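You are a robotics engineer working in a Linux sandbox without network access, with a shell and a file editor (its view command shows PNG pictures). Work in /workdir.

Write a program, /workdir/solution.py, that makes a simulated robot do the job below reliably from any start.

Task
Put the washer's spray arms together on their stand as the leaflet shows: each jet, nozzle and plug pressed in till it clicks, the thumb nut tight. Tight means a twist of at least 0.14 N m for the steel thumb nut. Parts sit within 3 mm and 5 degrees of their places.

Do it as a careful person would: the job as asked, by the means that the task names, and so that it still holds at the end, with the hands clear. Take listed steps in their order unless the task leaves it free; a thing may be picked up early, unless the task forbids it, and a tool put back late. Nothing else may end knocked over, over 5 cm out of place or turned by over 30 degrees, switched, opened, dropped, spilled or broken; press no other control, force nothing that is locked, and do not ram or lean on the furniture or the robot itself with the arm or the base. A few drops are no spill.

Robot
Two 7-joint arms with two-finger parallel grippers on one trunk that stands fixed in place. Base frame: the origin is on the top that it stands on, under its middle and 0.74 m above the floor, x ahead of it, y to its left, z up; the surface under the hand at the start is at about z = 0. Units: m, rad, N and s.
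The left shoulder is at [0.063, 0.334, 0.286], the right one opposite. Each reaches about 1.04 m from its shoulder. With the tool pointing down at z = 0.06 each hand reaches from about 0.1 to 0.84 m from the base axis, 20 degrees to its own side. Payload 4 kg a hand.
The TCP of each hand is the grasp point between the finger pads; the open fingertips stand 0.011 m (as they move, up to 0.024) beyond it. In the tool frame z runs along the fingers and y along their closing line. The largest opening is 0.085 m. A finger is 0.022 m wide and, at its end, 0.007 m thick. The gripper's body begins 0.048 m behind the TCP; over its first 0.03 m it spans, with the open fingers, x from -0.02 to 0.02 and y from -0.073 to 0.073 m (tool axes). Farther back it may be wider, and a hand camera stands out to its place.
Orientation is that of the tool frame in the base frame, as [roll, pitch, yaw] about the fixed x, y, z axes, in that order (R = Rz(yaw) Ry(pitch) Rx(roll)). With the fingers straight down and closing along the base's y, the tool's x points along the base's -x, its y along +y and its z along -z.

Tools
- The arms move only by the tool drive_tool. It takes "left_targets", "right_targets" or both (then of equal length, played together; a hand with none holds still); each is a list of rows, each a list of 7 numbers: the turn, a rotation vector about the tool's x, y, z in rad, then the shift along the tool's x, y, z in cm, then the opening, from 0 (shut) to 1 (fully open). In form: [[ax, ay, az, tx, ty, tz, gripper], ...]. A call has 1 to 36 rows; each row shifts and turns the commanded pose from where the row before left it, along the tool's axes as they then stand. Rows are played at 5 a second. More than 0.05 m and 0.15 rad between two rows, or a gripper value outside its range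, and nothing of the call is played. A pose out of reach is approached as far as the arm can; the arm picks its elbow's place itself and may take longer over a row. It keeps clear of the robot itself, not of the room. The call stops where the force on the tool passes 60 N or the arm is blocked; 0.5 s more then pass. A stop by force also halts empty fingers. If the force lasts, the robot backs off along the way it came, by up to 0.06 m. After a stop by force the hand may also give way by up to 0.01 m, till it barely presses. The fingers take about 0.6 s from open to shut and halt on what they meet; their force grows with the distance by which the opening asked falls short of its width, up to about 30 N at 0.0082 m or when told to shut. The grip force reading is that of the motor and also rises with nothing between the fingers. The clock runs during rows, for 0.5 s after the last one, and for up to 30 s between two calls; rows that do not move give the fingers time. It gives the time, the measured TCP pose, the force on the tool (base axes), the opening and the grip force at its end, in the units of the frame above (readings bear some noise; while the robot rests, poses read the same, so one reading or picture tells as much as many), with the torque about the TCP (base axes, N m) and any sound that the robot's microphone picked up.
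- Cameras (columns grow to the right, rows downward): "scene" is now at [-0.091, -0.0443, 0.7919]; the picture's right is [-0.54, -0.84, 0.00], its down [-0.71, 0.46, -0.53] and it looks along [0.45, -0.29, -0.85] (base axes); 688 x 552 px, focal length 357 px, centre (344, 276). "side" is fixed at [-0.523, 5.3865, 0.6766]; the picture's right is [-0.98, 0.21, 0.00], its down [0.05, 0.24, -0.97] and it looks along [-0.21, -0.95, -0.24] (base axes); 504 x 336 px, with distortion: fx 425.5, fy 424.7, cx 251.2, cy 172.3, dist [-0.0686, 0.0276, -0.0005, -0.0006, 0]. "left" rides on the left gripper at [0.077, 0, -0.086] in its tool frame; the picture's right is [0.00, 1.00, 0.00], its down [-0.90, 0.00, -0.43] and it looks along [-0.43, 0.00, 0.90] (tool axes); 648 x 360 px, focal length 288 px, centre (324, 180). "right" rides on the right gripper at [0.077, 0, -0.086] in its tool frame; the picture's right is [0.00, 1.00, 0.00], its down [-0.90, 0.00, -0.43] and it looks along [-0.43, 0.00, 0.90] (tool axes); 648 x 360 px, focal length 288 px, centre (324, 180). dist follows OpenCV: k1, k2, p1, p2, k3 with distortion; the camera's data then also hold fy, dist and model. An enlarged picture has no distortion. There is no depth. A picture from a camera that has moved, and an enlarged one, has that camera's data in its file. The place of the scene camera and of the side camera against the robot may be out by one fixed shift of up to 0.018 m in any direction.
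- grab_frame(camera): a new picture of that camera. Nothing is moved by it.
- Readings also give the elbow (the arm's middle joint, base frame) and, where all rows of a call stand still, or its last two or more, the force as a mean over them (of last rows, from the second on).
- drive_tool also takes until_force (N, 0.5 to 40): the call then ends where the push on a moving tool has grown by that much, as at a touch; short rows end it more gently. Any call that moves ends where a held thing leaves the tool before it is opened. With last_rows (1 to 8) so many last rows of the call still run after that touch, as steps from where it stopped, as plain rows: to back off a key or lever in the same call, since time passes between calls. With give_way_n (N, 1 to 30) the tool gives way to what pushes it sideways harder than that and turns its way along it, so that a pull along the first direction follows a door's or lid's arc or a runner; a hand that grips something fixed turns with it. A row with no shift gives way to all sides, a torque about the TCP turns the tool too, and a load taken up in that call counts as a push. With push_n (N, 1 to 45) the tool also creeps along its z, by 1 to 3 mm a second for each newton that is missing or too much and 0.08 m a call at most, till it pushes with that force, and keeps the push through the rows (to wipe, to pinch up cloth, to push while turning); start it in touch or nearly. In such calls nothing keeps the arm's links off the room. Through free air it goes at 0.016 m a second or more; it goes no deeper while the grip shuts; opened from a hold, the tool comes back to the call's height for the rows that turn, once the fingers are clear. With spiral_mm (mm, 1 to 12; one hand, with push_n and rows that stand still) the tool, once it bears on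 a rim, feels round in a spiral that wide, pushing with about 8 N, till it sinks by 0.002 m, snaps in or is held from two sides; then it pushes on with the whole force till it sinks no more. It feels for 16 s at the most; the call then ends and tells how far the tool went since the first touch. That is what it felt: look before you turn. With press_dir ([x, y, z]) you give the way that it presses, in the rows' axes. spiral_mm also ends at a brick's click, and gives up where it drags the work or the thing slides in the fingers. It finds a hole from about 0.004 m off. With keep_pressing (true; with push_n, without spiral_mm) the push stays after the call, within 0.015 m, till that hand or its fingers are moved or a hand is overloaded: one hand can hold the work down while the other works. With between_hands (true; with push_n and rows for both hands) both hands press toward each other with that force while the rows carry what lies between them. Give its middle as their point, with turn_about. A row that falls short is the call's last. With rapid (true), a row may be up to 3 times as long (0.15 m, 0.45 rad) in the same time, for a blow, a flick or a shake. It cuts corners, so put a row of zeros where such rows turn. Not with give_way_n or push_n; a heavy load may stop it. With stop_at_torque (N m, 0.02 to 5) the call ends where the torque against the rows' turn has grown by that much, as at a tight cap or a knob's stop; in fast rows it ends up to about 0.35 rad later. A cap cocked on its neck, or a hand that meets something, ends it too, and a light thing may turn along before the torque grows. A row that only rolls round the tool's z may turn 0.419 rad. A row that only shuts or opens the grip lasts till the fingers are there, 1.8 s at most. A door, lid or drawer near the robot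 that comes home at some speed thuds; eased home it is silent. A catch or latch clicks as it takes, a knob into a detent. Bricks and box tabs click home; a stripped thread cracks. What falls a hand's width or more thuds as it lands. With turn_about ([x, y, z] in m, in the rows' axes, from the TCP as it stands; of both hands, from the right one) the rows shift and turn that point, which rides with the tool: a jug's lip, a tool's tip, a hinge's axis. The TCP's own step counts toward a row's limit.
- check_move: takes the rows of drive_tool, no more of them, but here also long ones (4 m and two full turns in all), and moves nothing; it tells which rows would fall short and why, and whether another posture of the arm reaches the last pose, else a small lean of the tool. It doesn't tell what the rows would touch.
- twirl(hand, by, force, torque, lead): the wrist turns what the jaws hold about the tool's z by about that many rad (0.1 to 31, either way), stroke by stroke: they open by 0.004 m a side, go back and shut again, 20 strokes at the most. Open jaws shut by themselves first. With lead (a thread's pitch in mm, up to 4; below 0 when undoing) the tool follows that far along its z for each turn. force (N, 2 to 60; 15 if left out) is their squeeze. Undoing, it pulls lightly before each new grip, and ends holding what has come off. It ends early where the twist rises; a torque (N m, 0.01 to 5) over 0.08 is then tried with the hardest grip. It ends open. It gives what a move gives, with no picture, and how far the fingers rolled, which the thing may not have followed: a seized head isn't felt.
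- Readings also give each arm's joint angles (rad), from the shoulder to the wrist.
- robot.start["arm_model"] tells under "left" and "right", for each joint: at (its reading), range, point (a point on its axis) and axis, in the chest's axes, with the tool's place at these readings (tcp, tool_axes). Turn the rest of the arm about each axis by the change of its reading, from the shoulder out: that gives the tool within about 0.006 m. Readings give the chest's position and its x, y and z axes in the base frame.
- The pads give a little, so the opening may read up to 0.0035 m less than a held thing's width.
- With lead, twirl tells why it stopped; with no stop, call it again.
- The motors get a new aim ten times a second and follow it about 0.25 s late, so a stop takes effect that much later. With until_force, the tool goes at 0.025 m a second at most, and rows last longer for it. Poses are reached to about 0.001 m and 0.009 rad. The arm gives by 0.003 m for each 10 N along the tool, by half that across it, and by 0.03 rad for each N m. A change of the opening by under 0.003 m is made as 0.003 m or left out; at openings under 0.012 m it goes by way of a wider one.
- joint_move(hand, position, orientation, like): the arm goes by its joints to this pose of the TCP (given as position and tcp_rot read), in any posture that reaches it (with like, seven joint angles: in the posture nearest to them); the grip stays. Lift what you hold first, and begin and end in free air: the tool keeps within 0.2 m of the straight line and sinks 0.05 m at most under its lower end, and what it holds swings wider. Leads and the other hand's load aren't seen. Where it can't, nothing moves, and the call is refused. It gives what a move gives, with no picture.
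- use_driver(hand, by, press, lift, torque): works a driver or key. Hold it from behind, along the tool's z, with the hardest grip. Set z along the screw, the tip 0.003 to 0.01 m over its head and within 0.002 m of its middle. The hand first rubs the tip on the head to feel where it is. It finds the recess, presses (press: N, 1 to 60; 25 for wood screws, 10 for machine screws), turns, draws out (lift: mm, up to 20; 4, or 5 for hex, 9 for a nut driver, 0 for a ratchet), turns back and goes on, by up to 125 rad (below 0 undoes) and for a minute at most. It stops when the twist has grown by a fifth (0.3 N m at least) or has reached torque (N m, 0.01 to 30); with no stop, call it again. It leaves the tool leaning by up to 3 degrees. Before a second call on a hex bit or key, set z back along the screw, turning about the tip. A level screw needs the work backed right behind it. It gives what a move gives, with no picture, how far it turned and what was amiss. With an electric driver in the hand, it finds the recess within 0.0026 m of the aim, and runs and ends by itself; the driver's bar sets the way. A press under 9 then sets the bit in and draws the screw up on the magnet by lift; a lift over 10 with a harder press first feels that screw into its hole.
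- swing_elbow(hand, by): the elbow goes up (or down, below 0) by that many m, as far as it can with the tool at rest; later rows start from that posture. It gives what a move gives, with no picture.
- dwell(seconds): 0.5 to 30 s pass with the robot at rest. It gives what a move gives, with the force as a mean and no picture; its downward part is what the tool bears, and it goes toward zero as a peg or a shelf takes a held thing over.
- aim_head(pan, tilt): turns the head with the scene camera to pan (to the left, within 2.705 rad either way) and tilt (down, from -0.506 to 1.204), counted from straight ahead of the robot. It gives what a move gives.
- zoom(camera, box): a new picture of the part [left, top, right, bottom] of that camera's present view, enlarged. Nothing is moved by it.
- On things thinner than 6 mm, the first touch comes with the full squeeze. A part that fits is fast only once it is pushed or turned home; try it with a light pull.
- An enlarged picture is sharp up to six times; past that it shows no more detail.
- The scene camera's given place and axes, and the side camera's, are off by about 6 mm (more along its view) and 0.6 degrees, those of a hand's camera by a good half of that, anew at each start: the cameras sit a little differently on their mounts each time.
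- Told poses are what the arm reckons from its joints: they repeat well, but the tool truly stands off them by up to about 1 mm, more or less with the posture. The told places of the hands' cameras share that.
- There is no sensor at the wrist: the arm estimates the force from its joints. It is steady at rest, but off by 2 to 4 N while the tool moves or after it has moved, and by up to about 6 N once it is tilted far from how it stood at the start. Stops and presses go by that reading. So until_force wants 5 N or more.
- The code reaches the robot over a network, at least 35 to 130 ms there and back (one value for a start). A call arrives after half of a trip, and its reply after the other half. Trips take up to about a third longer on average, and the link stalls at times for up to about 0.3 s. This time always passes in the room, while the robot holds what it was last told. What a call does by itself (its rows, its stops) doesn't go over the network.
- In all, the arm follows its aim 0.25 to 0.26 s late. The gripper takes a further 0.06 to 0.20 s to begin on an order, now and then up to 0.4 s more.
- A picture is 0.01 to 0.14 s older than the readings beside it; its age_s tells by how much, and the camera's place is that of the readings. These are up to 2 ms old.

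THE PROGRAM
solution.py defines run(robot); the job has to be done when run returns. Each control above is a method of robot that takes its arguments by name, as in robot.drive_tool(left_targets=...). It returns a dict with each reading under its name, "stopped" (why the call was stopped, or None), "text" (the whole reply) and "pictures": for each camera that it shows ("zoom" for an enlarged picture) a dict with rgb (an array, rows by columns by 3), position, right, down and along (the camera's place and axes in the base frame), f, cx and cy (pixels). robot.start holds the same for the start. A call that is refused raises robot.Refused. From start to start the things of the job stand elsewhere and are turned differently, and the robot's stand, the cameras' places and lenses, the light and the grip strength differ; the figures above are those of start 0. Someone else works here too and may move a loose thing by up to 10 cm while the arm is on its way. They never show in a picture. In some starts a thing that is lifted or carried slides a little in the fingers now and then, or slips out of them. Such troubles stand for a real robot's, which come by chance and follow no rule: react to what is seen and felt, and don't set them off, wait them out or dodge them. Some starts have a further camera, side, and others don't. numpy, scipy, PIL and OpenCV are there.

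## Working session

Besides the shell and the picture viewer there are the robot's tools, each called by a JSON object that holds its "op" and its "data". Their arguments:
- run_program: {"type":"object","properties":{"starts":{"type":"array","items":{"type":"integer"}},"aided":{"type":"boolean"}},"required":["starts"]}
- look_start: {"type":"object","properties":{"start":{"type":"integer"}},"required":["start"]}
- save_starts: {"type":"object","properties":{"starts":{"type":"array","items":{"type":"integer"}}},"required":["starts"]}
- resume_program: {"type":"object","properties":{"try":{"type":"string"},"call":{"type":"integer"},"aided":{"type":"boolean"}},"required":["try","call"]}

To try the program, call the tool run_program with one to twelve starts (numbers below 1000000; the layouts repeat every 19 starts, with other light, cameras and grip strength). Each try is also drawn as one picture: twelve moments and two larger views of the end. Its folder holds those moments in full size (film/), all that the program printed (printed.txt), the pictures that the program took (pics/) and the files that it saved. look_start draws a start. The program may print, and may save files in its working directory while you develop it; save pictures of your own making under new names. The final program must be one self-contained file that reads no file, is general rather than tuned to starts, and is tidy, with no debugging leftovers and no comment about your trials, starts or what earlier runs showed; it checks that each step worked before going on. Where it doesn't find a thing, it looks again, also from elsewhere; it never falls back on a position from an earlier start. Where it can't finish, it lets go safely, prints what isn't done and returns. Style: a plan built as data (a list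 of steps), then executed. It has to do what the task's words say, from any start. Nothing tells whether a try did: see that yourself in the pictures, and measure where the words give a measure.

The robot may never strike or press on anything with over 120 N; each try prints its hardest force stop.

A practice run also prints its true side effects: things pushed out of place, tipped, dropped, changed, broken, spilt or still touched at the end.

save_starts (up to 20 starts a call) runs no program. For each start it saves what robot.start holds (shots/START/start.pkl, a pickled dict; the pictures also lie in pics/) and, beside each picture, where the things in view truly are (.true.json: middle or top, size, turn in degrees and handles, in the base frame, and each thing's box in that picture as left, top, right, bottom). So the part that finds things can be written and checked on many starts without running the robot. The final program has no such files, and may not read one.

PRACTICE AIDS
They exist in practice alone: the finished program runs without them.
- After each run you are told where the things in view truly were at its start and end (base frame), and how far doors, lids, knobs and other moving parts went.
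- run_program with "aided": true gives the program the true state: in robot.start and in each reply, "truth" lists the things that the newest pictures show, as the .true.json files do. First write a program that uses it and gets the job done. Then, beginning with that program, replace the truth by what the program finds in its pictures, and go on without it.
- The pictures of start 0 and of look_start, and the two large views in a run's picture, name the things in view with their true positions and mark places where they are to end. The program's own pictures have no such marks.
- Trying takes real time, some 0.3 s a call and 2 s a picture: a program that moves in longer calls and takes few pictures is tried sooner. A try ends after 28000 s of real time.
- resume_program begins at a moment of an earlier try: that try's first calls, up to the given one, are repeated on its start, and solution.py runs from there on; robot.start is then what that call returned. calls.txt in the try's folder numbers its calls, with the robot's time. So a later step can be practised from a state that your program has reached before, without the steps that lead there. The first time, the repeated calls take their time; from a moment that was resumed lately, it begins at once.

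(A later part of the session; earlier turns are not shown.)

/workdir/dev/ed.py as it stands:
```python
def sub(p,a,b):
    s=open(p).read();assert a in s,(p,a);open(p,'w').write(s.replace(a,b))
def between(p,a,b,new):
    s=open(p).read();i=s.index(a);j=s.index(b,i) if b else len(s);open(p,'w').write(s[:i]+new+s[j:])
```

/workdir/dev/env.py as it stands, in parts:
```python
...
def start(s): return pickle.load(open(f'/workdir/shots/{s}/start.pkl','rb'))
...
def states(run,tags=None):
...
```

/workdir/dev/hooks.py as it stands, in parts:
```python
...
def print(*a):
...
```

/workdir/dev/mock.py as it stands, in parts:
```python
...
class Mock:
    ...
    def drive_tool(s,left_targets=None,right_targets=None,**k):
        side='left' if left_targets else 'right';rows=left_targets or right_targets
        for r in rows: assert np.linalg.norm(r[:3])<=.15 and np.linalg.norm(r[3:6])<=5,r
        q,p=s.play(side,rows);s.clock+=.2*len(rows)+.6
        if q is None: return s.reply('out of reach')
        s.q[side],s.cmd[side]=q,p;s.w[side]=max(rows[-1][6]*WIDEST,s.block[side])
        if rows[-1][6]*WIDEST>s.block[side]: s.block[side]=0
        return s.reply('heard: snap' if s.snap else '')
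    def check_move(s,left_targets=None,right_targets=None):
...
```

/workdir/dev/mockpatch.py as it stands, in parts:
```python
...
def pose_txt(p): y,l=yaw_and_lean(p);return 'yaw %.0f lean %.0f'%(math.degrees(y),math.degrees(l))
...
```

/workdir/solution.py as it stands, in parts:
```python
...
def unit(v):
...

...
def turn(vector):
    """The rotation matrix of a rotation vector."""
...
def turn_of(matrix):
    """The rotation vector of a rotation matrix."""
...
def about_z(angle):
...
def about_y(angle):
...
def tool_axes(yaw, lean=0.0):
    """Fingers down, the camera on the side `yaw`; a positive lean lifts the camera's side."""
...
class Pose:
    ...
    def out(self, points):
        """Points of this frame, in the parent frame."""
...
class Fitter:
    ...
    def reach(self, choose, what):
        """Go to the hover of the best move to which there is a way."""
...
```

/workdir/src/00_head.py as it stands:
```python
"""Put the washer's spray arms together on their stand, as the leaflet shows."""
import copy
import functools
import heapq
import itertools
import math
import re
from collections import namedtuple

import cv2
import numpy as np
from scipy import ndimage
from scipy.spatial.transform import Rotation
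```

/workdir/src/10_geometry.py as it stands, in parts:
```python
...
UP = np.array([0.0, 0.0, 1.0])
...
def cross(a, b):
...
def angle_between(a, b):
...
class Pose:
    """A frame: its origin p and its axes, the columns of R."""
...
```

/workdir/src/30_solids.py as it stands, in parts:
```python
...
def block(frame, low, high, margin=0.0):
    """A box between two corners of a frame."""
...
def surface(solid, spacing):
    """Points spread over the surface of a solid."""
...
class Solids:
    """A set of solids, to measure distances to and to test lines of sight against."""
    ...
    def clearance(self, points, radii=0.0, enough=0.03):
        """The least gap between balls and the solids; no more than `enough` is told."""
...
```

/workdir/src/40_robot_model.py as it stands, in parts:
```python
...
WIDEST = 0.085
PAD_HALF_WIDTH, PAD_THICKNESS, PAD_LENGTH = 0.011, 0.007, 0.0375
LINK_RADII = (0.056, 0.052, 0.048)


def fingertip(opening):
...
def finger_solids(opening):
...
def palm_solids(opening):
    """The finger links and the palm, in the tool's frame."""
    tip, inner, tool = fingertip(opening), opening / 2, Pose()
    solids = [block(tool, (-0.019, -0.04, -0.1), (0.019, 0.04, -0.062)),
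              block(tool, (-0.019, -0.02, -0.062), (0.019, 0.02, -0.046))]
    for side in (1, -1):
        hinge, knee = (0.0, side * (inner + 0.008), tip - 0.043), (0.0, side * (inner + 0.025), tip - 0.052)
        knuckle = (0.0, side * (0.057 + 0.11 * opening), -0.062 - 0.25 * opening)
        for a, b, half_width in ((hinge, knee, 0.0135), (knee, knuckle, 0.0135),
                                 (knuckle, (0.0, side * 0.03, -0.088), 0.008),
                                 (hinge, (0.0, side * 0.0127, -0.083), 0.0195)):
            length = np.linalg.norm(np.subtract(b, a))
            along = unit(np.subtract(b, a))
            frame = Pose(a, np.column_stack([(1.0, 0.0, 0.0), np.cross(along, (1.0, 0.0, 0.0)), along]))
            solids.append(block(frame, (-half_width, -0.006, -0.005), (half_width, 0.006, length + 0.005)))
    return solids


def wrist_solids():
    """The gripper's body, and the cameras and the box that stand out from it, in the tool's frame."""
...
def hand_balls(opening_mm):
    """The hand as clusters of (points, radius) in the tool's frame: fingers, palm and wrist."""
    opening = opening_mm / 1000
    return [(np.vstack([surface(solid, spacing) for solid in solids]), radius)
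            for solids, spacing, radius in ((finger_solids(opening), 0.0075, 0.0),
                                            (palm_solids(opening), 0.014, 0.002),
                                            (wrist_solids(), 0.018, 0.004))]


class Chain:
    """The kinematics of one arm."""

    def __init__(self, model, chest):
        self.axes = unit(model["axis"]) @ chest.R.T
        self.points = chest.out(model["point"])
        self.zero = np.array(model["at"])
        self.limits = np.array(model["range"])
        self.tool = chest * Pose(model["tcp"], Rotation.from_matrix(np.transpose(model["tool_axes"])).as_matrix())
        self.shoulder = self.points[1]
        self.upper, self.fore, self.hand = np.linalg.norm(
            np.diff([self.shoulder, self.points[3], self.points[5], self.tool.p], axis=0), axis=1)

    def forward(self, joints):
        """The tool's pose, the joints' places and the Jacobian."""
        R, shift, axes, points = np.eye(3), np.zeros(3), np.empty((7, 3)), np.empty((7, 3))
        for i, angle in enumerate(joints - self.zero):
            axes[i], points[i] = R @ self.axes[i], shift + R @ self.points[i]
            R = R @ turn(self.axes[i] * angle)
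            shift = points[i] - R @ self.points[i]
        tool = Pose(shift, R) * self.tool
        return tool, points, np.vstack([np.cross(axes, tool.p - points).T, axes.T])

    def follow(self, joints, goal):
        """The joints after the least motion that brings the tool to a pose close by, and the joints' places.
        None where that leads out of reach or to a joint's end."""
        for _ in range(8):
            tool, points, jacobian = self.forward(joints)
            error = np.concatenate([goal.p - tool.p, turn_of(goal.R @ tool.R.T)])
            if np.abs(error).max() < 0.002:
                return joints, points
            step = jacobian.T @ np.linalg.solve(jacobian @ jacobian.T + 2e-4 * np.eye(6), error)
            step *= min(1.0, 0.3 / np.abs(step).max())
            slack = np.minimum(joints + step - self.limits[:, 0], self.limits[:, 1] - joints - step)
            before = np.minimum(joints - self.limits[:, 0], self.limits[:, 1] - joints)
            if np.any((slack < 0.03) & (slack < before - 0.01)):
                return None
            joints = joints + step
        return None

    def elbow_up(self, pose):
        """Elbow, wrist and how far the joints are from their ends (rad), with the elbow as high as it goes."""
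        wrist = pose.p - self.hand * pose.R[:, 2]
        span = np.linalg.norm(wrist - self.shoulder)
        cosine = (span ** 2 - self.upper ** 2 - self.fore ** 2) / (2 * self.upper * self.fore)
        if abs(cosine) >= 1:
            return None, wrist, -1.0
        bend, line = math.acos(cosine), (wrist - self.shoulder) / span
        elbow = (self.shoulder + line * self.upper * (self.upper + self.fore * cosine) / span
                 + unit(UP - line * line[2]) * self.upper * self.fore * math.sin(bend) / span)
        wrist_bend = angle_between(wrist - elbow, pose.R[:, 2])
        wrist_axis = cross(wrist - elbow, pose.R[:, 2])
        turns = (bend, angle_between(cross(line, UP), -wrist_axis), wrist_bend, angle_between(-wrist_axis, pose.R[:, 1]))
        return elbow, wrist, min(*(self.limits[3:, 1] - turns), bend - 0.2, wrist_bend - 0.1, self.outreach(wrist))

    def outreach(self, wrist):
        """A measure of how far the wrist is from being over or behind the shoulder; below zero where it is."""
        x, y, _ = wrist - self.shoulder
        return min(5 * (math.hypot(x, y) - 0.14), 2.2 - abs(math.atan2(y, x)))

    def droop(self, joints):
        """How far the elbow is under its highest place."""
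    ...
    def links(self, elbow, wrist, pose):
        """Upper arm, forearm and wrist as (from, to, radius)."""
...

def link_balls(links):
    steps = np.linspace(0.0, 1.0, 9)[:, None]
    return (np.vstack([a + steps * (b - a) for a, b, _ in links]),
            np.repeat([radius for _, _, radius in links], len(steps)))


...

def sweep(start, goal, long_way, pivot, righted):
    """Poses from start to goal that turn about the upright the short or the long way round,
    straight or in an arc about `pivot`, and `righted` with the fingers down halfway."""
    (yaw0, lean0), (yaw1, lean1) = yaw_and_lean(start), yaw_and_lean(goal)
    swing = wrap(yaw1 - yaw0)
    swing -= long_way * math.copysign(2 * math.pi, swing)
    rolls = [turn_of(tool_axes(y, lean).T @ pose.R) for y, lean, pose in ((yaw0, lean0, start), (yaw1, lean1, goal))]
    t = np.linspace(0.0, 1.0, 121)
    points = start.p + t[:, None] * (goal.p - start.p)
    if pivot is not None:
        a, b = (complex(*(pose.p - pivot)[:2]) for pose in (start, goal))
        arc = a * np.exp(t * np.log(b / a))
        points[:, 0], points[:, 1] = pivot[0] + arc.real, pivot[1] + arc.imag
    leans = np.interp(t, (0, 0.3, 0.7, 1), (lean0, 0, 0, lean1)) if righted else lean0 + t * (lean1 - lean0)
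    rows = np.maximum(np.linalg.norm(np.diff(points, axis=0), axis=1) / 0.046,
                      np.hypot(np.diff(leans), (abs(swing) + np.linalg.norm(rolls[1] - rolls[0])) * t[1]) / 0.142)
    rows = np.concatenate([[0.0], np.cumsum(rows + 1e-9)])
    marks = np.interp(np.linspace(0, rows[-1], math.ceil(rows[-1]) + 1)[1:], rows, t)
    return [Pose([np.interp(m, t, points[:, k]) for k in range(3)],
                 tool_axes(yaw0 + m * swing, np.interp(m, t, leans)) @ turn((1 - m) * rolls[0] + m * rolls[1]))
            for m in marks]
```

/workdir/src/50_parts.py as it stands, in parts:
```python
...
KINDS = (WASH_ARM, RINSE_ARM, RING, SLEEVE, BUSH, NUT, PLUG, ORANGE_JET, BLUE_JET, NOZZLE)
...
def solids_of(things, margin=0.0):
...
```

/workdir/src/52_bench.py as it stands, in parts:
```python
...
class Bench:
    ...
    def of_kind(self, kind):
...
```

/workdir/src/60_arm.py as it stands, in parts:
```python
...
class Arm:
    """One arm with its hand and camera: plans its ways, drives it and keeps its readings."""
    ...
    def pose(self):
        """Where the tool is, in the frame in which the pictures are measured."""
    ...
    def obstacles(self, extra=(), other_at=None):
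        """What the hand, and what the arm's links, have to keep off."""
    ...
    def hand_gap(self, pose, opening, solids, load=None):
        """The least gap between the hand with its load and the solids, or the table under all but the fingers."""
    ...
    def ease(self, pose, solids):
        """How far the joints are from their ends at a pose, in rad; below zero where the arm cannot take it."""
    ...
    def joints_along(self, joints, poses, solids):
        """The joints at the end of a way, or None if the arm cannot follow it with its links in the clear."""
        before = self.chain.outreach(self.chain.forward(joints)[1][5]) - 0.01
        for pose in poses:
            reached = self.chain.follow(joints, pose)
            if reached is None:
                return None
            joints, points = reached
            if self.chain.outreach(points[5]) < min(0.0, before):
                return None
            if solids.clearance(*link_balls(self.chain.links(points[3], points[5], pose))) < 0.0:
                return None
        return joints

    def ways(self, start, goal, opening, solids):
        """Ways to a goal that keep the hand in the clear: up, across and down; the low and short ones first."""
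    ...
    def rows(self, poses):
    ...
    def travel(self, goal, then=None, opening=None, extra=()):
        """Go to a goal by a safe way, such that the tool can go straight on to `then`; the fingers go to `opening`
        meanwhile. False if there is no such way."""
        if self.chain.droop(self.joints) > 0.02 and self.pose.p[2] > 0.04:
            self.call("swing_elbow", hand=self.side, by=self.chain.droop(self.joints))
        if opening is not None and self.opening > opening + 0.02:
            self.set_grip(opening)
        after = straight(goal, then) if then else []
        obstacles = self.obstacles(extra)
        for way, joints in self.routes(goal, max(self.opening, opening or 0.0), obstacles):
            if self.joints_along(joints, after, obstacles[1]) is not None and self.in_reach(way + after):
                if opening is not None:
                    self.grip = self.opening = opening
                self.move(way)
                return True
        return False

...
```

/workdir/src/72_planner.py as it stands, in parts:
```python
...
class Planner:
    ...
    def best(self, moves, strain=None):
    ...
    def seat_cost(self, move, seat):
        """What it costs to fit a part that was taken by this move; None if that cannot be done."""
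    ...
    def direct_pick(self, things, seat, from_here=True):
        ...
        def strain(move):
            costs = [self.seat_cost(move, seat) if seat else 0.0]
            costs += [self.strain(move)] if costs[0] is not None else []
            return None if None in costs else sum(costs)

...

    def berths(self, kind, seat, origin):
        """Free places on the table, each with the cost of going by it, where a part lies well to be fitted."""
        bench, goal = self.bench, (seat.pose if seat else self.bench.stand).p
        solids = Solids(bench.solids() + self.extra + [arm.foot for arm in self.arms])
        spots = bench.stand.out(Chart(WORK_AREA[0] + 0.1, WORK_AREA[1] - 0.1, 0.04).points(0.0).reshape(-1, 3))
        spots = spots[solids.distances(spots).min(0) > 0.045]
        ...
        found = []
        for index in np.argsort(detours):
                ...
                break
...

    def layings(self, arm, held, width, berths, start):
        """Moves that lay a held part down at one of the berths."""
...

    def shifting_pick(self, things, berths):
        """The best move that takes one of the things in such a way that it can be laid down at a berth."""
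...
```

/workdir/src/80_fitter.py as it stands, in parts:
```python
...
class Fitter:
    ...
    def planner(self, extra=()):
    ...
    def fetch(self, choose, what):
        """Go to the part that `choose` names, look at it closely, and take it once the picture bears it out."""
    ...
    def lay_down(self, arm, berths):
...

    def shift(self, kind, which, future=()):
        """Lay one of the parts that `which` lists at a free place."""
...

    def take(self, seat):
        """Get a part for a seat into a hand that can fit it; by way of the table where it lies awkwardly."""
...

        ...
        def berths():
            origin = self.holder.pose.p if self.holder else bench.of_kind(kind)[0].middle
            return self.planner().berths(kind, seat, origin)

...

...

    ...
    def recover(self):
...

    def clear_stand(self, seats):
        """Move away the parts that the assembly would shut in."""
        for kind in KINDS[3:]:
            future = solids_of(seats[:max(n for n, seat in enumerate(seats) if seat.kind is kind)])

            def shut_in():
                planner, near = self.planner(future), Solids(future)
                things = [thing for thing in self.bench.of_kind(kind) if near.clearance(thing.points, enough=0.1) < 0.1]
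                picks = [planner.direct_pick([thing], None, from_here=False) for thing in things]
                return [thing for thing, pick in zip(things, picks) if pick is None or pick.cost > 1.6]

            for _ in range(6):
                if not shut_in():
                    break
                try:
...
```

```bash
cd /workdir; python3 - <<'P'
exec(open('dev/ed.py').read())
sub('dev/mock.py',"""        s.q[side],s.cmd[side]=q,p;s.w[side]=max(rows[-1][6]*WIDEST,s.block[side])
        if rows[-1][6]*WIDEST>s.block[side]: s.block[side]=0
""","""        s.q[side],s.cmd[side]=q,p;want=rows[-1][6]*WIDEST
        if want>s.w[side]+1e-6 and abs(s.w[side]-s.block[side])<1e-6: s.block[side]=0
        s.w[side]=max(want,s.block[side])
""")
P
export OPENBLAS_NUM_THREADS=1; V=1 timeout 500 python3 dev/mock.py 019_start0 2>&1 | tail -70; ls runs | tail -5
```

```text
== 019_start0
  grip blue jet right [-0.025  0.071] yaw 73 lean -17 None cost 1.17 t 6
    laid at [ 0.05 -0.2 ] t 7
  grip red nozzle right [-0.013 -0.173] yaw -67 lean 0 None cost 0.00 t 13
    laid at [-0.03 -0.24] t 14
  grip red nozzle right [-0.074 -0.167] yaw 78 lean 17 None cost 0.24 t 20
    laid at [ 0.01 -0.28] t 20
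  grip red nozzle right [0.045 0.029] yaw 101 lean -17 None cost 0.55 t 28
    laid at [ 0.09 -0.24] t 28
  grip bearing ring right [-0.008  0.458] yaw 60 lean -29 (-0.5,) cost 0.82 t 32
    seat [0. 0.] yaw 60 lean -29 cost 0.32 depth 0.0
  grip wash arm right [-0.035  0.211] yaw 12 lean -11 (0.0, -0.2) cost 0.92 t 35
    seat [0. 0.] yaw -90 lean -11 cost 0.64 depth 0.0
  grip blue jet right [0.139 0.342] yaw -55 lean 52 (0.9,) cost 0.00 t 37
    seat [0.    0.055] yaw -0 lean -38 cost 0.00 depth 5.2
  grip blue jet right [ 0.05 -0.2 ] yaw -120 lean 52 (0.9,) cost 0.17 t 39
    seat [-0.    -0.055] yaw -105 lean -38 cost 0.00 depth 5.2
    no route left [ 0.485 -0.103  0.06 ] yaw -152 lean 52 from [0.141 0.613 0.39 ] yaw 74 lean 0 [-0.427 -0.099  0.786  1.66   0.07   1.551 -0.091]
    no route left [ 0.484 -0.103  0.061] yaw -152 lean 45 from [0.141 0.613 0.39 ] yaw 74 lean 0 [-0.427 -0.099  0.786  1.66   0.07   1.551 -0.091]
  grip blue jet left [0.137 0.477] yaw 78 lean 0 None cost 0.00 t 55
    laid at [0.05 0.2 ] t 55
  grip blue jet left [0.05 0.2 ] yaw -90 lean 52 (0.9,) cost 0.00 t 57
    no route left [ 0.361 -0.351  0.092] yaw 150 lean -38 from [ 0.425 -0.235  0.055] yaw -90 lean 52 [ 0.732  0.959  0.016  1.71   1.274 -0.672 -0.594]
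    no route left [ 0.383 -0.345  0.092] yaw 60 lean -38 from [ 0.425 -0.235  0.055] yaw -90 lean 52 [ 0.732  0.959  0.016  1.71   1.274 -0.672 -0.594]
    no route left [ 0.379 -0.344  0.092] yaw 75 lean -38 from [ 0.425 -0.235  0.055] yaw -90 lean 52 [ 0.732  0.959  0.016  1.71   1.274 -0.672 -0.594]
    no route left [ 0.375 -0.343  0.092] yaw 90 lean -38 from [ 0.425 -0.235  0.055] yaw -90 lean 52 [ 0.732  0.959  0.016  1.71   1.274 -0.672 -0.594]
    no route left [ 0.387 -0.348  0.092] yaw 45 lean -38 from [ 0.425 -0.235  0.055] yaw -90 lean 52 [ 0.732  0.959  0.016  1.71   1.274 -0.672 -0.594]
    no route left [ 0.363 -0.348  0.092] yaw 135 lean -38 from [ 0.425 -0.235  0.055] yaw -90 lean 52 [ 0.732  0.959  0.016  1.71   1.274 -0.672 -0.594]
    no route left [ 0.371 -0.344  0.092] yaw 105 lean -38 from [ 0.425 -0.235  0.055] yaw -90 lean 52 [ 0.732  0.959  0.016  1.71   1.274 -0.672 -0.594]
the blue jet could not be lined up
    laid at [0.13 0.24] t 107
  grip blue jet left [0.13 0.24] yaw -90 lean 58 (1.02,) cost 0.25 t 107
    no route left [ 0.362 -0.352  0.093] yaw 150 lean -32 from [ 0.505 -0.194  0.053] yaw -90 lean 58 [ 0.538  1.058  0.019  1.59   1.39  -0.858 -0.583]
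    no route left [ 0.383 -0.347  0.093] yaw 60 lean -32 from [ 0.505 -0.194  0.053] yaw -90 lean 58 [ 0.538  1.058  0.019  1.59   1.39  -0.858 -0.583]
    no route left [ 0.365 -0.349  0.093] yaw 135 lean -32 from [ 0.505 -0.194  0.053] yaw -90 lean 58 [ 0.538  1.058  0.019  1.59   1.39  -0.858 -0.583]
    no route left [ 0.379 -0.345  0.093] yaw 75 lean -32 from [ 0.505 -0.194  0.053] yaw -90 lean 58 [ 0.538  1.058  0.019  1.59   1.39  -0.858 -0.583]
    no route left [ 0.375 -0.345  0.093] yaw 90 lean -32 from [ 0.505 -0.194  0.053] yaw -90 lean 58 [ 0.538  1.058  0.019  1.59   1.39  -0.858 -0.583]
    seat [-0.    0.09] yaw 105 lean -32 cost 0.35 depth 6.0
  grip blue jet left [0.098 0.34 ] yaw 28 lean 0 None cost 0.00 t 149
    laid at [0.13 0.28] t 149
the left arm finds no way out of the work
the left arm finds no way out of the work
the left arm finds no way out of the work
the left arm finds no way out of the work
the left arm finds no way out of the work
Not done: blue jet, orange jet, orange jet, black end plug, black end plug, spacer sleeve, rinse arm, red nozzle, red nozzle, red nozzle, red nozzle, brass bush, thumb nut
== 019_start0 fitted 5 {'stage': 7, 'setback': 0} clock 221 cpu 183
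017_start0
018_start0
018_start8
019_start0
019_start8
```

View /workdir/start0/pics/000_scene.png

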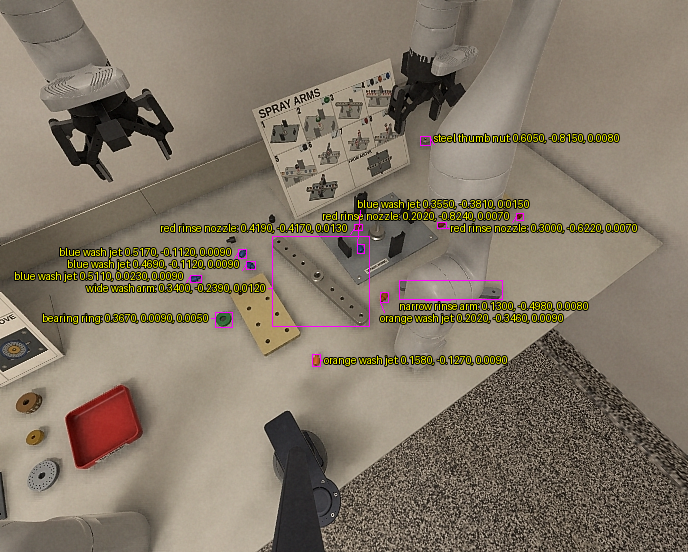

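```bash
cd /workdir; python3 - <<'P'
exec(open('dev/ed.py').read())
p='src/40_robot_model.py'
sub(p,'''    return [(np.vstack([surface(solid, spacing) for solid in solids]), radius)
            for solids, spacing, radius in ((finger_solids(opening), 0.0075, 0.0),
                                            (palm_solids(opening), 0.014, 0.002),
                                            (wrist_solids(), 0.018, 0.004))]
''','''    heel, *palm = palm_solids(opening)
    return [(np.vstack([surface(solid, spacing) for solid in solids]), radius)
            for solids, spacing, radius in ((finger_solids(opening), 0.0075, 0.0), ([heel], 0.007, 0.002),
                                            (palm, 0.014, 0.002), (wrist_solids(), 0.018, 0.004))]
''')
sub(p,'''    solids = [block(tool, (-0.019, -0.04, -0.1), (0.019, 0.04, -0.062)),
              block(tool, (-0.019, -0.02, -0.062), (0.019, 0.02, -0.046))]''','''    solids = [block(tool, (-0.019, -0.02, -0.062), (0.019, 0.02, -0.046)),
              block(tool, (-0.019, -0.04, -0.1), (0.019, 0.04, -0.062))]''')
sub(p,'"""The finger links and the palm, in the tool\'s frame."""','"""The heel of the hand, its palm and the finger links, in the tool\'s frame."""')
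sub(p,'fingers, palm and wrist."""','fingers, heel, palm and wrist."""')
sub(p,'''        turns = (bend, angle_between(cross(line, UP), -wrist_axis), wrist_bend, angle_between(-wrist_axis, pose.R[:, 1]))
        return elbow, wrist, min(*(self.limits[3:, 1] - turns), bend - 0.2, wrist_bend - 0.1, self.outreach(wrist))
''','''        twist, roll = angle_between(cross(line, UP), -wrist_axis), angle_between(-wrist_axis, pose.R[:, 1])
        slacks = self.limits[3:, 1] - (bend, twist + 0.9, wrist_bend, roll)
        return elbow, wrist, min(*slacks, bend - 0.2, wrist_bend - 0.1 - LEAST_WRIST_BEND, self.outreach(wrist))
''')
sub(p,"LINK_RADII = (0.056, 0.052, 0.048)\n","LINK_RADII = (0.056, 0.052, 0.048)\nLEAST_WRIST_BEND = 0.25\n")
p='src/60_arm.py'
sub(p,'''        before = self.chain.outreach(self.chain.forward(joints)[1][5]) - 0.01
''','''        def leeway(joints, points):
            return min(joints[5] - LEAST_WRIST_BEND, self.chain.outreach(points[5]))

        least = min(0.0, leeway(joints, self.chain.forward(joints)[1]) - 0.01)
''')
sub(p,'''            if reached is None:
                return None
            joints, points = reached
            if self.chain.outreach(points[5]) < min(0.0, before):
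                return None
''','''            if reached is None or leeway(*reached) < least:
                return None
            joints, points = reached
''')
sub(p,"self.chain.droop(self.joints) > 0.02","self.chain.droop(self.joints) > 0.035")
p='src/80_fitter.py'
between(p,"    def clear_stand",None,'''    def clear_stand(self, seats):
        """Move away the parts that the assembly would shut in."""
        for kind in KINDS[3:]:
            last = max(number for number, seat in enumerate(seats) if seat.kind is kind)
            future = solids_of(seats[:last])
            for _ in range(6):
                if not self.planner(future).shut_in(kind):
                    break
                try:
                    self.recover()
                    self.shift(lambda: self.planner(future).shut_in(kind), seats[last], future)
                except Setback as setback:
                    print(setback)
''')
between(p,"    def shift(","    def take(",'''    def shift(self, which, seat, future=()):
        """Lay one of the parts that `which` lists where it lies well for a seat."""
        berths = self.planner(future).berths(seat, which()[0].middle)
        arm = self.fetch(lambda: self.planner().shifting_pick(which(), berths), f"the {seat.kind.name}")
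        self.lay_down(arm, berths)

''')
sub(p,"berths(kind, seat, origin)","berths(seat, origin)")
p='src/72_planner.py'
sub(p,"def berths(self, kind, seat, origin):","def berths(self, seat, origin):")
sub(p,"bench, goal = self.bench, (seat.pose if seat else self.bench.stand).p","bench, kind, goal = self.bench, seat.kind, seat.pose.p")
sub(p,"costs = [self.seat_cost(move, seat) if seat else 0.0]","costs = [self.seat_cost(move, seat)]")
sub(p,"    def layings(",'''    def shut_in(self, kind):
        """The loose parts of a kind that lie too close to the extra solids to be taken with ease."""
        near = [thing for thing in self.bench.of_kind(kind) if Solids(self.extra).clearance(thing.points, 0, 0.1) < 0.1]
        picks = [self.best(self.picks(thing, False, from_here=False)) for thing in near]
        return [thing for thing, pick in zip(near, picks) if pick is None or pick.cost > 0.8]

    def layings(''')
P
export OPENBLAS_NUM_THREADS=1; (V=1 timeout 550 python3 dev/mock.py 019_start8 > /tmp/m8.txt 2>&1 &) ; V=1 timeout 500 python3 dev/mock.py 019_start0 2>&1 | cut -c1-170 | tail -70; sleep 5; grep -v "^    seat" /tmp/m8.txt | cut -c1-170 | tail -40
```

```text
== 019_start0
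  grip blue jet right [-0.025  0.071] yaw 73 lean -17 None cost 1.58 t 7
    laid at [ 0.09 -0.2 ] t 8
  grip red nozzle right [-0.013 -0.173] yaw -67 lean -17 None cost 0.24 t 15
    laid at [ 0.05 -0.24] t 15
  grip red nozzle right [0.045 0.029] yaw -79 lean 32 None cost 0.90 t 22
    laid at [ 0.01 -0.2 ] t 22
  grip bearing ring right [-0.008  0.458] yaw -75 lean 37 (0.65,) cost 0.96 t 27
    seat [0. 0.] yaw -105 lean 37 cost 0.36 depth 0.0
  grip wash arm right [-0.035  0.211] yaw 12 lean -23 (0.01, -0.4) cost 0.93 t 30
    seat [0. 0.] yaw -90 lean -23 cost 0.00 depth 0.0
  grip blue jet right [0.139 0.342] yaw -55 lean 52 (0.9,) cost 0.00 t 31
    seat [0.    0.055] yaw -0 lean -38 cost 0.00 depth 5.2
  grip blue jet right [ 0.09 -0.2 ] yaw 30 lean 52 (0.9,) cost 0.06 t 33
    seat [-0.    -0.055] yaw 0 lean -38 cost 0.00 depth 5.2
    no route left [ 0.485 -0.103  0.06 ] yaw -152 lean 52 from [0.141 0.613 0.39 ] yaw 74 lean 0 [-0.427 -0.099  0.786  1.66   0.07   1.551 -0.091]
    no route left [ 0.484 -0.103  0.061] yaw -152 lean 45 from [0.141 0.613 0.39 ] yaw 74 lean 0 [-0.427 -0.099  0.786  1.66   0.07   1.551 -0.091]
  grip blue jet left [0.137 0.477] yaw 78 lean 0 None cost 0.00 t 49
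    laid at [0.05 0.2 ] t 49
    no route left [ 0.432 -0.237  0.06 ] yaw -120 lean 52 from [ 0.424 -0.251  0.056] yaw 60 lean 0 [ 1.022  1.151  0.041  0.714 -0.039  1.277 -2.041]
    no route left [ 0.433 -0.236  0.058] yaw -120 lean 58 from [ 0.424 -0.251  0.056] yaw 60 lean 0 [ 1.022  1.151  0.041  0.714 -0.039  1.277 -2.041]
  grip blue jet left [0.05 0.2 ] yaw -120 lean 45 (0.78,) cost 0.40 t 60
    seat [-0.    0.09] yaw 60 lean -45 cost 0.00 depth 4.8
  grip blue jet left [0.098 0.34 ] yaw 28 lean 0 None cost 0.00 t 74
    laid at [0.13 0.28] t 74
the left arm finds no way out of the work
the left arm finds no way out of the work
the left arm finds no way out of the work
the left arm finds no way out of the work
the left arm finds no way out of the work
Not done: blue jet, orange jet, orange jet, black end plug, black end plug, spacer sleeve, rinse arm, red nozzle, red nozzle, red nozzle, red nozzle, brass bush, thumb nu
== 019_start0 fitted 5 {'stage': 5, 'setback': 0} clock 203 cpu 105
== 019_start8
  grip bearing ring right [0.149 0.063] yaw -60 lean 37 (0.65,) cost 0.65 t 4
the right arm finds no way out of the work
the right arm finds no way out of the work
the right arm finds no way out of the work
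the right arm finds no way out of the work
the right arm finds no way out of the work
Not done: wash arm, blue jet, blue jet, blue jet, blue jet, orange jet, orange jet, black end plug, black end plug, spacer sleeve, rinse arm, red nozzle, red nozzle, red 
== 019_start8 fitted 1 {'stage': 0, 'setback': 0} clock 22 cpu 55
```

```bash
cd /workdir; cat >> dev/mockpatch.py <<'P'
def why(a,goal,opening,obstacles):
    n=0
    for way in itertools.islice(a.ways(a.pose,goal,opening,obstacles[0]),6):
        q=a.joints;n+=1
        for i,p in enumerate(way):
            r=a.chain.follow(q,p)
            if r is None: print('     way',len(way),'follow fails at',i,p.p,pose_txt(p),q);break
            q,pts=r
            if q[5]<LEAST_WRIST_BEND or a.chain.outreach(pts[5])<0: print('     way',len(way),'leeway at',i,p.p,pose_txt(p),q,'%.2f'%a.chain.outreach(pts[5]));break
            if obstacles[1].clearance(*link_balls(a.chain.links(pts[3],pts[5],p)))<0: print('     way',len(way),'links at',i,p.p,pose_txt(p),q);break
        else: print('     way ok',len(way),q)
    print('     ways',n,'from',a.pose.p,pose_txt(a.pose),a.joints,'gap %.4f %.4f'%(a.hand_gap(a.pose,opening,obstacles[0]),a.hand_gap(goal,opening,obstacles[0])))
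_t=Arm.travel
def _tr(a,goal,then=None,opening=None,extra=()):
    r=_t(a,goal,then,opening,extra)
    if not r and os.environ.get('WHY'):
        print('   travel fails',a.side,goal.p,pose_txt(goal));why(a,goal,max(a.opening,opening or 0),a.obstacles(extra));N['fail']=N.get('fail',0)+1
        if N['fail']>=int(os.environ['WHY']): sys.exit()
    return r
Arm.travel=_tr
P
export OPENBLAS_NUM_THREADS=1; (WHY=1 timeout 550 python3 dev/mock.py 019_start8 > /tmp/m8.txt 2>&1 &) ; WHY=5 timeout 500 python3 dev/mock.py 019_start0 2>&1 | grep -v "no route" | cut -c1-170 | tail -70; cat /tmp/m8.txt | cut -c1-170 | tail -40
```

```text
== 019_start0
   travel fails left [ 0.485 -0.103  0.06 ] yaw -152 lean 52
     way 26 follow fails at 8 [0.313 0.255 0.39 ] yaw 141 lean 26 [-0.28   0.109 -0.719  1.585  0.215  1.849 -2.769]
     way 29 follow fails at 10 [0.351 0.176 0.39 ] yaw 156 lean 0 [-0.311 -0.037 -0.665  1.621 -0.023  1.549 -2.951]
     way 30 follow fails at 9 [0.485 0.412 0.39 ] yaw 146 lean 27 [ 0.085  0.461  0.28   1.095  0.222  1.873 -2.209]
     way 30 follow fails at 14 [0.549 0.193 0.39 ] yaw 175 lean 9 [ 0.438  0.505  0.492  0.96  -0.227  1.773 -3.01 ]
     way 37 leeway at 6 [0.224 0.44  0.39 ] yaw 20 lean 12 [-0.11  -0.488  0.262  1.939  0.121  1.459  0.008] -0.06
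     way 37 follow fails at 26 [ 0.52  -0.019  0.39 ] yaw -136 lean 48 [ 0.24   0.834  0.099  0.624 -0.852  1.998  1.836]
     ways 6 from [0.141 0.613 0.39 ] yaw 74 lean 0 [-0.427 -0.099  0.786  1.66   0.07   1.551 -0.091] gap 0.0300 0.0227
   travel fails left [ 0.484 -0.103  0.061] yaw -152 lean 45
     way 26 follow fails at 9 [0.332 0.215 0.39 ] yaw 149 lean 25 [-0.186  0.213 -0.743  1.487  0.19   1.885 -3.02 ]
     way 28 follow fails at 10 [0.354 0.168 0.39 ] yaw 158 lean 0 [-0.304 -0.021 -0.688  1.61  -0.013  1.548 -3.002]
     way 30 follow fails at 10 [0.506 0.37  0.39 ] yaw 152 lean 26 [ 0.134  0.544  0.32   0.956  0.13   1.968 -2.348]
     way 30 follow fails at 14 [0.548 0.195 0.39 ] yaw 175 lean 7 [ 0.439  0.482  0.491  0.997 -0.218  1.738 -2.991]
     way 37 leeway at 6 [0.224 0.44  0.39 ] yaw 20 lean 11 [-0.109 -0.466  0.268  1.924  0.118  1.48   0.013] -0.02
     way 37 follow fails at 26 [ 0.519 -0.021  0.39 ] yaw -136 lean 42 [ 0.267  0.804  0.061  0.612 -0.73   1.97   1.813]
     ways 6 from [0.141 0.613 0.39 ] yaw 74 lean 0 [-0.427 -0.099  0.786  1.66   0.07   1.551 -0.091] gap 0.0300 0.0227
   travel fails left [ 0.432 -0.237  0.06 ] yaw -120 lean 52
     way 25 leeway at 15 [ 0.429 -0.243  0.06 ] yaw -53 lean 32 [ 0.969  0.854 -0.086  1.595  0.717  0.173 -0.767] 1.17
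     way 25 follow fails at 5 [ 0.426 -0.248  0.06 ] yaw 98 lean 11 [ 1.061  1.339  0.168  0.281 -0.084  1.652 -2.583]
     way 25 leeway at 15 [ 0.429 -0.243  0.06 ] yaw -53 lean 32 [ 0.969  0.854 -0.087  1.595  0.717  0.173 -0.767] 1.17
     way 26 links at 25 [ 0.432 -0.237  0.06 ] yaw -120 lean 52 [ 0.181  1.459 -1.194  1.172  0.398  0.791  1.31 ]
     way 25 follow fails at 5 [ 0.426 -0.248  0.06 ] yaw 98 lean 11 [ 1.061  1.339  0.168  0.281 -0.084  1.652 -2.583]
     way 26 follow fails at 8 [ 0.427 -0.246  0.06 ] yaw 124 lean 0 [ 1.069  1.142  0.215  0.729 -0.203  1.284 -2.948]
     ways 6 from [ 0.424 -0.251  0.056] yaw 60 lean 0 [ 1.022  1.151  0.041  0.714 -0.039  1.277 -2.041] gap 0.0189 0.0223
   travel fails left [ 0.433 -0.236  0.058] yaw -120 lean 58
     way 26 leeway at 14 [ 0.429 -0.242  0.06 ] yaw -45 lean 34 [ 1.126  0.853  0.096  1.618  0.746  0.137 -1.012] 1.12
     way 26 follow fails at 5 [ 0.426 -0.248  0.06 ] yaw 97 lean 12 [ 1.057  1.387  0.172  0.172 -0.08   1.73  -2.59 ]
     way 26 leeway at 14 [ 0.429 -0.242  0.06 ] yaw -45 lean 34 [ 1.126  0.853  0.096  1.617  0.746  0.137 -1.012] 1.12
     way 26 follow fails at 5 [ 0.426 -0.248  0.06 ] yaw 97 lean 12 [ 1.057  1.388  0.172  0.171 -0.08   1.73  -2.59 ]
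     way 26 leeway at 14 [ 0.429 -0.242  0.09 ] yaw -45 lean 34 [ 1.083  0.799  0.027  1.605  0.713  0.213 -0.945] 1.12
     way 26 follow fails at 4 [ 0.426 -0.249  0.09 ] yaw 90 lean 10 [ 1.065  1.263  0.147  0.357 -0.059  1.623 -2.453]
     ways 6 from [ 0.424 -0.251  0.056] yaw 60 lean 0 [ 1.022  1.151  0.041  0.714 -0.039  1.277 -2.041] gap 0.0189 0.0222
   travel fails left [0.141 0.614 0.39 ] yaw 74 lean 0
     way 27 follow fails at 5 [ 0.505 -0.172  0.307] yaw 90 lean 0 [ 0.849  1.058  0.042  0.248 -0.037  1.837 -2.408]
     way 27 follow fails at 5 [ 0.505 -0.172  0.307] yaw 90 lean 0 [ 0.849  1.058  0.042  0.248 -0.037  1.837 -2.408]
     way 31 follow fails at 5 [ 0.505 -0.172  0.307] yaw 90 lean 0 [ 0.849  1.058  0.042  0.248 -0.037  1.837 -2.408]
     way 31 follow fails at 5 [ 0.505 -0.172  0.307] yaw 90 lean 0 [ 0.849  1.058  0.042  0.248 -0.037  1.837 -2.408]
     way 51 follow fails at 5 [ 0.505 -0.172  0.307] yaw 90 lean 0 [ 0.849  1.058  0.042  0.248 -0.037  1.837 -2.408]
     way 51 follow fails at 5 [ 0.505 -0.172  0.307] yaw 90 lean 0 [ 0.849  1.058  0.042  0.248 -0.037  1.837 -2.408]
     ways 6 from [ 0.505 -0.172  0.056] yaw 90 lean 0 [ 0.855  1.103  0.034  0.824 -0.031  1.216 -2.4  ] gap 0.0181 0.0300
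== 019_start8
   travel fails right [ 0.304 -0.486  0.39 ] yaw -32 lean 0
     way 17 follow fails at 5 [0.372 0.007 0.39 ] yaw -75 lean 37 [-2.096 -0.685 -3.167  0.927  0.49   1.985 -2.283]
     way 18 follow fails at 5 [0.372 0.007 0.39 ] yaw -75 lean 37 [-2.096 -0.685 -3.167  0.927  0.49   1.985 -2.283]
     way 19 follow fails at 5 [0.372 0.007 0.39 ] yaw -75 lean 37 [-2.096 -0.685 -3.167  0.927  0.49   1.985 -2.283]
     way 19 follow fails at 5 [0.372 0.007 0.39 ] yaw -75 lean 37 [-2.096 -0.685 -3.167  0.927  0.49   1.985 -2.283]
     way 46 follow fails at 5 [0.372 0.007 0.39 ] yaw -75 lean 37 [-2.096 -0.685 -3.167  0.927  0.49   1.985 -2.283]
     way 46 follow fails at 5 [0.372 0.007 0.39 ] yaw -75 lean 37 [-2.096 -0.685 -3.167  0.927  0.49   1.985 -2.283]
     ways 6 from [0.372 0.007 0.164] yaw -75 lean 37 [-2.095 -0.824 -3.161  1.284  0.446  1.537 -2.504] gap 0.0281 0.0300
```

```bash
cd /workdir; cat > /tmp/t.py <<'P'
exec(open('/workdir/dev/env.py').read())
S=start(8);m=S['arm_model']['right']
chest = Pose(S["chest position"], np.transpose(S["chest axes"]))
c=Chain(m,chest);t,p,J=c.forward(np.zeros(7));print(p);print(J[3:].T);print(t.p);print(t.R);print(c.limits.T,c.upper,c.fore,c.hand)
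c=Chain(S['arm_model']['left'],chest);t,p,J=c.forward(np.zeros(7));print(J[3:].T.round(2).tolist());print(t.R.round(2).tolist())
for s in range(0,19,3): S=start(s);print(np.array(S['left_joint angles']),np.array(S['right_joint angles']))
for n in('019_start0','019_start8'):
  for a in next(states(n,['surveyed']))['scout'].arms: print(a.joints)
P
python3 /tmp/t.py; ls runs/019_start8
```

```text
[[ 0.06  -0.33   0.158]
 [ 0.06  -0.336  0.286]
 [ 0.06  -0.342  0.496]
 [ 0.06  -0.336  0.707]
 [ 0.06  -0.329  0.915]
 [ 0.06  -0.329  1.021]
 [ 0.06  -0.329  1.188]]
[[ 0.     0.     1.   ]
 [-0.     1.     0.   ]
 [-0.    -0.    -1.   ]
 [-0.001  1.    -0.   ]
 [-0.    -0.    -1.   ]
 [-0.001  1.    -0.   ]
 [-0.    -0.    -1.   ]]
[ 0.06  -0.329  1.33 ]
[[-1.     0.001  0.   ]
 [-0.001 -1.     0.   ]
 [ 0.     0.     1.   ]]
[[-3.054 -2.199 -3.054  0.035 -3.054 -2.042 -3.054]
 [ 3.054  2.199  3.054  2.531  3.054  2.042  3.054]] 0.42083181075139264 0.3144457120377379 0.3095003231016601
[[0.0, 0.0, -1.0], [-0.0, 1.0, 0.0], [-0.0, -0.0, 1.0], [-0.0, 1.0, 0.0], [-0.0, 0.0, 1.0], [-0.0, 1.0, 0.0], [-0.0, -0.0, 1.0]]
[[-1.0, 0.0, -0.0], [-0.0, -1.0, -0.0], [-0.0, -0.0, 1.0]]
[ 0.632  0.548 -0.159  0.808  0.084  1.791  2.393] [-0.077  0.199  0.607  1.635 -0.115  1.344 -2.44 ]
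[ 0.794  0.569  0.131  0.869 -0.07   1.707  2.449] [ 0.112  0.171  0.689  1.735 -0.113  1.276 -2.538]
[ 0.775  0.62   0.061  0.663 -0.037  1.859  2.405] [-0.014  0.127  0.531  1.676 -0.066  1.356 -2.587]
[ 0.086  0.333  0.799  1.372 -0.236  1.536 -2.45 ] [ 0.927  0.471  0.045  1.269 -0.021  1.401  2.26 ]
[ 0.302  0.192 -0.428  1.527  0.079  1.44   2.409] [ 2.014 -0.703  1.332  1.742  0.681  1.592  2.405]
[ 0.028  0.316 -0.559  1.564  0.171  1.312  2.532] [-0.325  0.307 -0.976  1.443  0.253  1.524  2.501]
[ 0.061  0.218  0.436  1.389 -0.093  1.553 -2.775] [ 0.372  0.393 -0.302  1.29   0.113  1.477  2.48 ]
[-0.367 -0.103  0.84   1.658  0.075  1.555 -0.094]
[ 0.691  0.101 -0.347  1.663 -0.112  1.148  0.574]
[ 0.014 -0.195  1.103  1.663  0.176  1.564 -0.216]
[-1.915 -0.33  -1.45   1.728 -0.087  1.335 -1.105]
calls.txt
film
film.png
log.txt
pics
printed.txt
solution.py
states.pkl
```

```bash
cd /workdir; python3 - <<'P'
exec(open('dev/ed.py').read())
p='src/40_robot_model.py'
between(p,"class Chain:","def link_balls(",'''class Chain:
    """The kinematics of one arm."""

    def __init__(self, model, chest):
        self.axes = unit(model["axis"]) @ chest.R.T
        self.points = chest.out(model["point"])
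        self.zero = np.array(model["at"])
        self.limits = np.array(model["range"])
        self.tool = chest * Pose(model["tcp"], Rotation.from_matrix(np.transpose(model["tool_axes"])).as_matrix())
        self.sense = np.sign(self.axes[0, 2])
        self.shoulder = np.array([*self.points[0, :2], self.points[1, 2]])
        self.upper, self.fore, self.hand = np.linalg.norm(
            np.diff([self.points[1], self.points[3], self.points[5], self.tool.p], axis=0), axis=1)

    def forward(self, joints):
        """The tool's pose, the elbow and the wrist."""
        R, shift, points = np.eye(3), np.zeros(3), []
        for axis, point, angle in zip(self.axes, self.points, joints - self.zero):
            points.append(shift + R @ point)
            R = R @ turn(axis * angle)
            shift = points[-1] - R @ point
        return Pose(shift, R) * self.tool, points[3], points[5]

    def posture(self, pose):
        """The joints that give a pose with the elbow as high as it goes; None if the pose is out of reach."""
        x, y, z = pose.p - self.hand * pose.R[:, 2] - self.shoulder
        cosine = (x * x + y * y + z * z - self.upper ** 2 - self.fore ** 2) / (2 * self.upper * self.fore)
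        if abs(cosine) >= 1:
            return None
        bend, bearing = math.acos(cosine), math.atan2(y, x)
        pitch = math.atan2(math.hypot(x, y), z) - math.atan2(self.fore * math.sin(bend), self.upper + self.fore * cosine)
        wrist = (about_z(bearing) @ about_y(pitch + bend)).T @ pose.R * (-1, -1, 1)
        twist, roll = math.atan2(wrist[1, 2], wrist[0, 2]), math.atan2(wrist[2, 1], -wrist[2, 0])
        wrist_bend = math.atan2(math.hypot(wrist[0, 2], wrist[1, 2]), wrist[2, 2])
        return np.array([self.sense * bearing, pitch, 0.0, bend, -self.sense * twist, wrist_bend, -self.sense * roll])

    def slack(self, joints):
        """How far a posture is from the joints' ends, from a stretched elbow or wrist and from having the wrist
        over or behind the shoulder, in rad."""
        if joints is None:
            return -1.0
        outreach = self.upper * math.sin(joints[1]) + self.fore * math.sin(joints[1] + joints[3])
        return min(*(self.limits[:, 1] - np.abs(joints)), joints[3] - 0.25, joints[5] - 0.3,
                   5 * (outreach - 0.14), 2.2 - abs(joints[0]))

    def links(self, joints):
        """The tool's pose; and upper arm, forearm and wrist as (from, to, radius)."""
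        tool, elbow, wrist = self.forward(joints)
        return tool, list(zip((self.shoulder, elbow, wrist), (elbow, wrist, tool.out((0.0, 0.0, -0.2))), LINK_RADII))


''')
between(p,"def sweep(",None,"")
sub(p,"LEAST_WRIST_BEND = 0.25\n","")
P
cat > dev/jm.py <<'P'
def run(robot):
    S=robot.start;chest = Pose(S["chest position"], np.transpose(S["chest axes"]));np.set_printoptions(precision=3,suppress=True,linewidth=200)
    c=Chain(S['arm_model']['left'],chest);t=0;q0=np.array(S['left_joint angles'])
    for p,yaw,lean in (((.4,.3,.3),0,0),((.4,.0,.2),-1.,.6),((.4,.0,.25),-1.,.6),((.3,.5,.2),2.5,-.6),((.3,.5,.2),-1.5,0),((.3,.505,.2),-1.5,0)):
        g=Pose(p,tool_axes(yaw,lean));q=c.posture(g)
        try: r=robot.joint_move(hand='left',position=list(map(float,p)),orientation=[float(x) for x in Rotation.from_matrix(g.R).as_euler('xyz')],like=[float(x) for x in q])
        except robot.Refused as e: print('refused',e);continue
        m=Pose(r['left_position'],Rotation.from_euler('xyz',r['left_tcp_rot']).as_matrix())
        print('dt %.2f dq %.2f'%(r['clock']-t,abs(q-q0).max()),'q err',np.array(r['left_joint angles'])-q,'pos',1000*(m.p-g.p),'rot',turn_of(g.R.T@m.R),'fk',1000*(c.forward(q)[0].p-g.p));q0=q
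        print([l for l in r['text'].split('\n') if not l.startswith(('left_','right_','chest','head','clock'))])
        r=robot.drive_tool(left_targets=[[0,0,0,0,0,0,1]]);print('   ',1000*(np.array(r['left_position'])-g.p));t=r['clock']
P
cat src/00_head.py src/10*.py src/30*.py src/20*.py src/40*.py dev/jm.py > solution.py
```

```text
(no output)
```

{"op": "run_program", "data": {"starts": [0]}}

```text
start 0: the program ran to its end; ended at 35 s after 12 calls; force stops 0; side effects: none; picture: runs/020_start0/film.png
truly, at the start (base frame, m): bearing ring middle [0.367, 0.009, 0.005], turned -168.0 degrees; wide wash arm middle [0.34, -0.239, 0.012], turned 12.0 degrees; spacer sleeve middle [0.504, -0.488, 0.011], turned 62.0 degrees; narrow rinse arm middle [0.13, -0.498, 0.008], turned 141.0 degrees; brass bush middle [0.397, -0.88, 0.004], turned -20.0 degrees; steel thumb nut middle [0.605, -0.815, 0.008], turned 159.0 degrees; red rinse nozzle middle [0.3, -0.622, 0.007], turned -102.0 degrees; red rinse nozzle middle [0.419, -0.417, 0.013], turned 101.0 degrees; red rinse nozzle middle [0.364, -0.627, 0.007], turned -66.0 degrees; red rinse nozzle middle [0.202, -0.824, 0.007], turned 100.0 degrees; blue wash jet middle [0.469, -0.112, 0.009], turned -151.0 degrees; blue wash jet middle [0.355, -0.381, 0.015], turned -18.0 degrees; blue wash jet middle [0.511, 0.023, 0.009], turned -102.0 degrees; blue wash jet middle [0.517, -0.112, 0.009], turned -55.0 degrees; orange wash jet middle [0.158, -0.127, 0.009], turned -36.0 degrees; orange wash jet middle [0.202, -0.346, 0.009], turned 114.0 degrees
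truly, at the end (base frame, m): bearing ring middle [0.367, 0.009, 0.005], turned -168.0 degrees; wide wash arm middle [0.34, -0.239, 0.012], turned 12.0 degrees; spacer sleeve middle [0.504, -0.488, 0.011], turned 62.0 degrees; narrow rinse arm middle [0.13, -0.498, 0.008], turned 141.0 degrees; brass bush middle [0.397, -0.88, 0.004], turned -20.0 degrees; steel thumb nut middle [0.605, -0.815, 0.008], turned 159.0 degrees; red rinse nozzle middle [0.3, -0.622, 0.007], turned -102.0 degrees; red rinse nozzle middle [0.419, -0.417, 0.013], turned 101.0 degrees; red rinse nozzle middle [0.364, -0.627, 0.007], turned -66.0 degrees; red rinse nozzle middle [0.202, -0.824, 0.007], turned 100.0 degrees; blue wash jet middle [0.469, -0.112, 0.009], turned -151.0 degrees; blue wash jet middle [0.355, -0.381, 0.015], turned -18.0 degrees; blue wash jet middle [0.511, 0.023, 0.009], turned -102.0 degrees; blue wash jet middle [0.517, -0.112, 0.009], turned -55.0 degrees; orange wash jet middle [0.158, -0.127, 0.009], turned -36.0 degrees; orange wash jet middle [0.202, -0.346, 0.009], turned 114.0 degrees
dt 7.90 dq 2.48 q err [ 0.046 -0.003  0.056  0.001 -0.003  0.001  0.008] pos [-0.4  0.4  0.5] rot [ 0.002 -0.    -0.002] fk [-0.257 -1.252  0.002]
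[]
    [-0.3  0.3  0.4]
dt 4.60 dq 1.35 q err [-0.078  0.004 -0.086  0.     0.054 -0.014 -0.048] pos [0.  0.2 0. ] rot [-0.     0.    -0.002] fk [-0.524 -0.954  0.235]
[]
    [0.1 0.1 0.4]
dt 2.00 dq 0.42 q err [-0.033  0.001 -0.03   0.002 -0.003 -0.003  0.005] pos [0.1 0.3 0.1] rot [-0.     0.002 -0.002] fk [-0.688 -0.95   0.161]
[]
    [0.  0.1 0. ]
dt 5.50 dq 1.86 q err [ 0.039  0.001  0.054  0.001 -0.007  0.015  0.024] pos [-0.1 -0.2  0.3] rot [ 0.003 -0.004  0.005] fk [ 1.222 -0.241  0.252]
[]
    [-0.1 -0.2  0.3]
dt 9.20 dq 2.93 q err [-0.068  0.003 -0.065 -0.003  0.005  0.002 -0.004] pos [-0.3  0.3 -0.1] rot [-0.001  0.003 -0.004] fk [ 0.583 -1.063  0.028]
[]
    [-0.4  0.3 -0.2]
dt 0.90 dq 0.01 q err [-0.061  0.003 -0.059 -0.003  0.005  0.001 -0.006] pos [ 0.2 -0.3 -0.3] rot [-0.001  0.003 -0.004] fk [ 0.597 -1.053  0.028]
[]
    [ 0.1 -0.5 -0.3]
```

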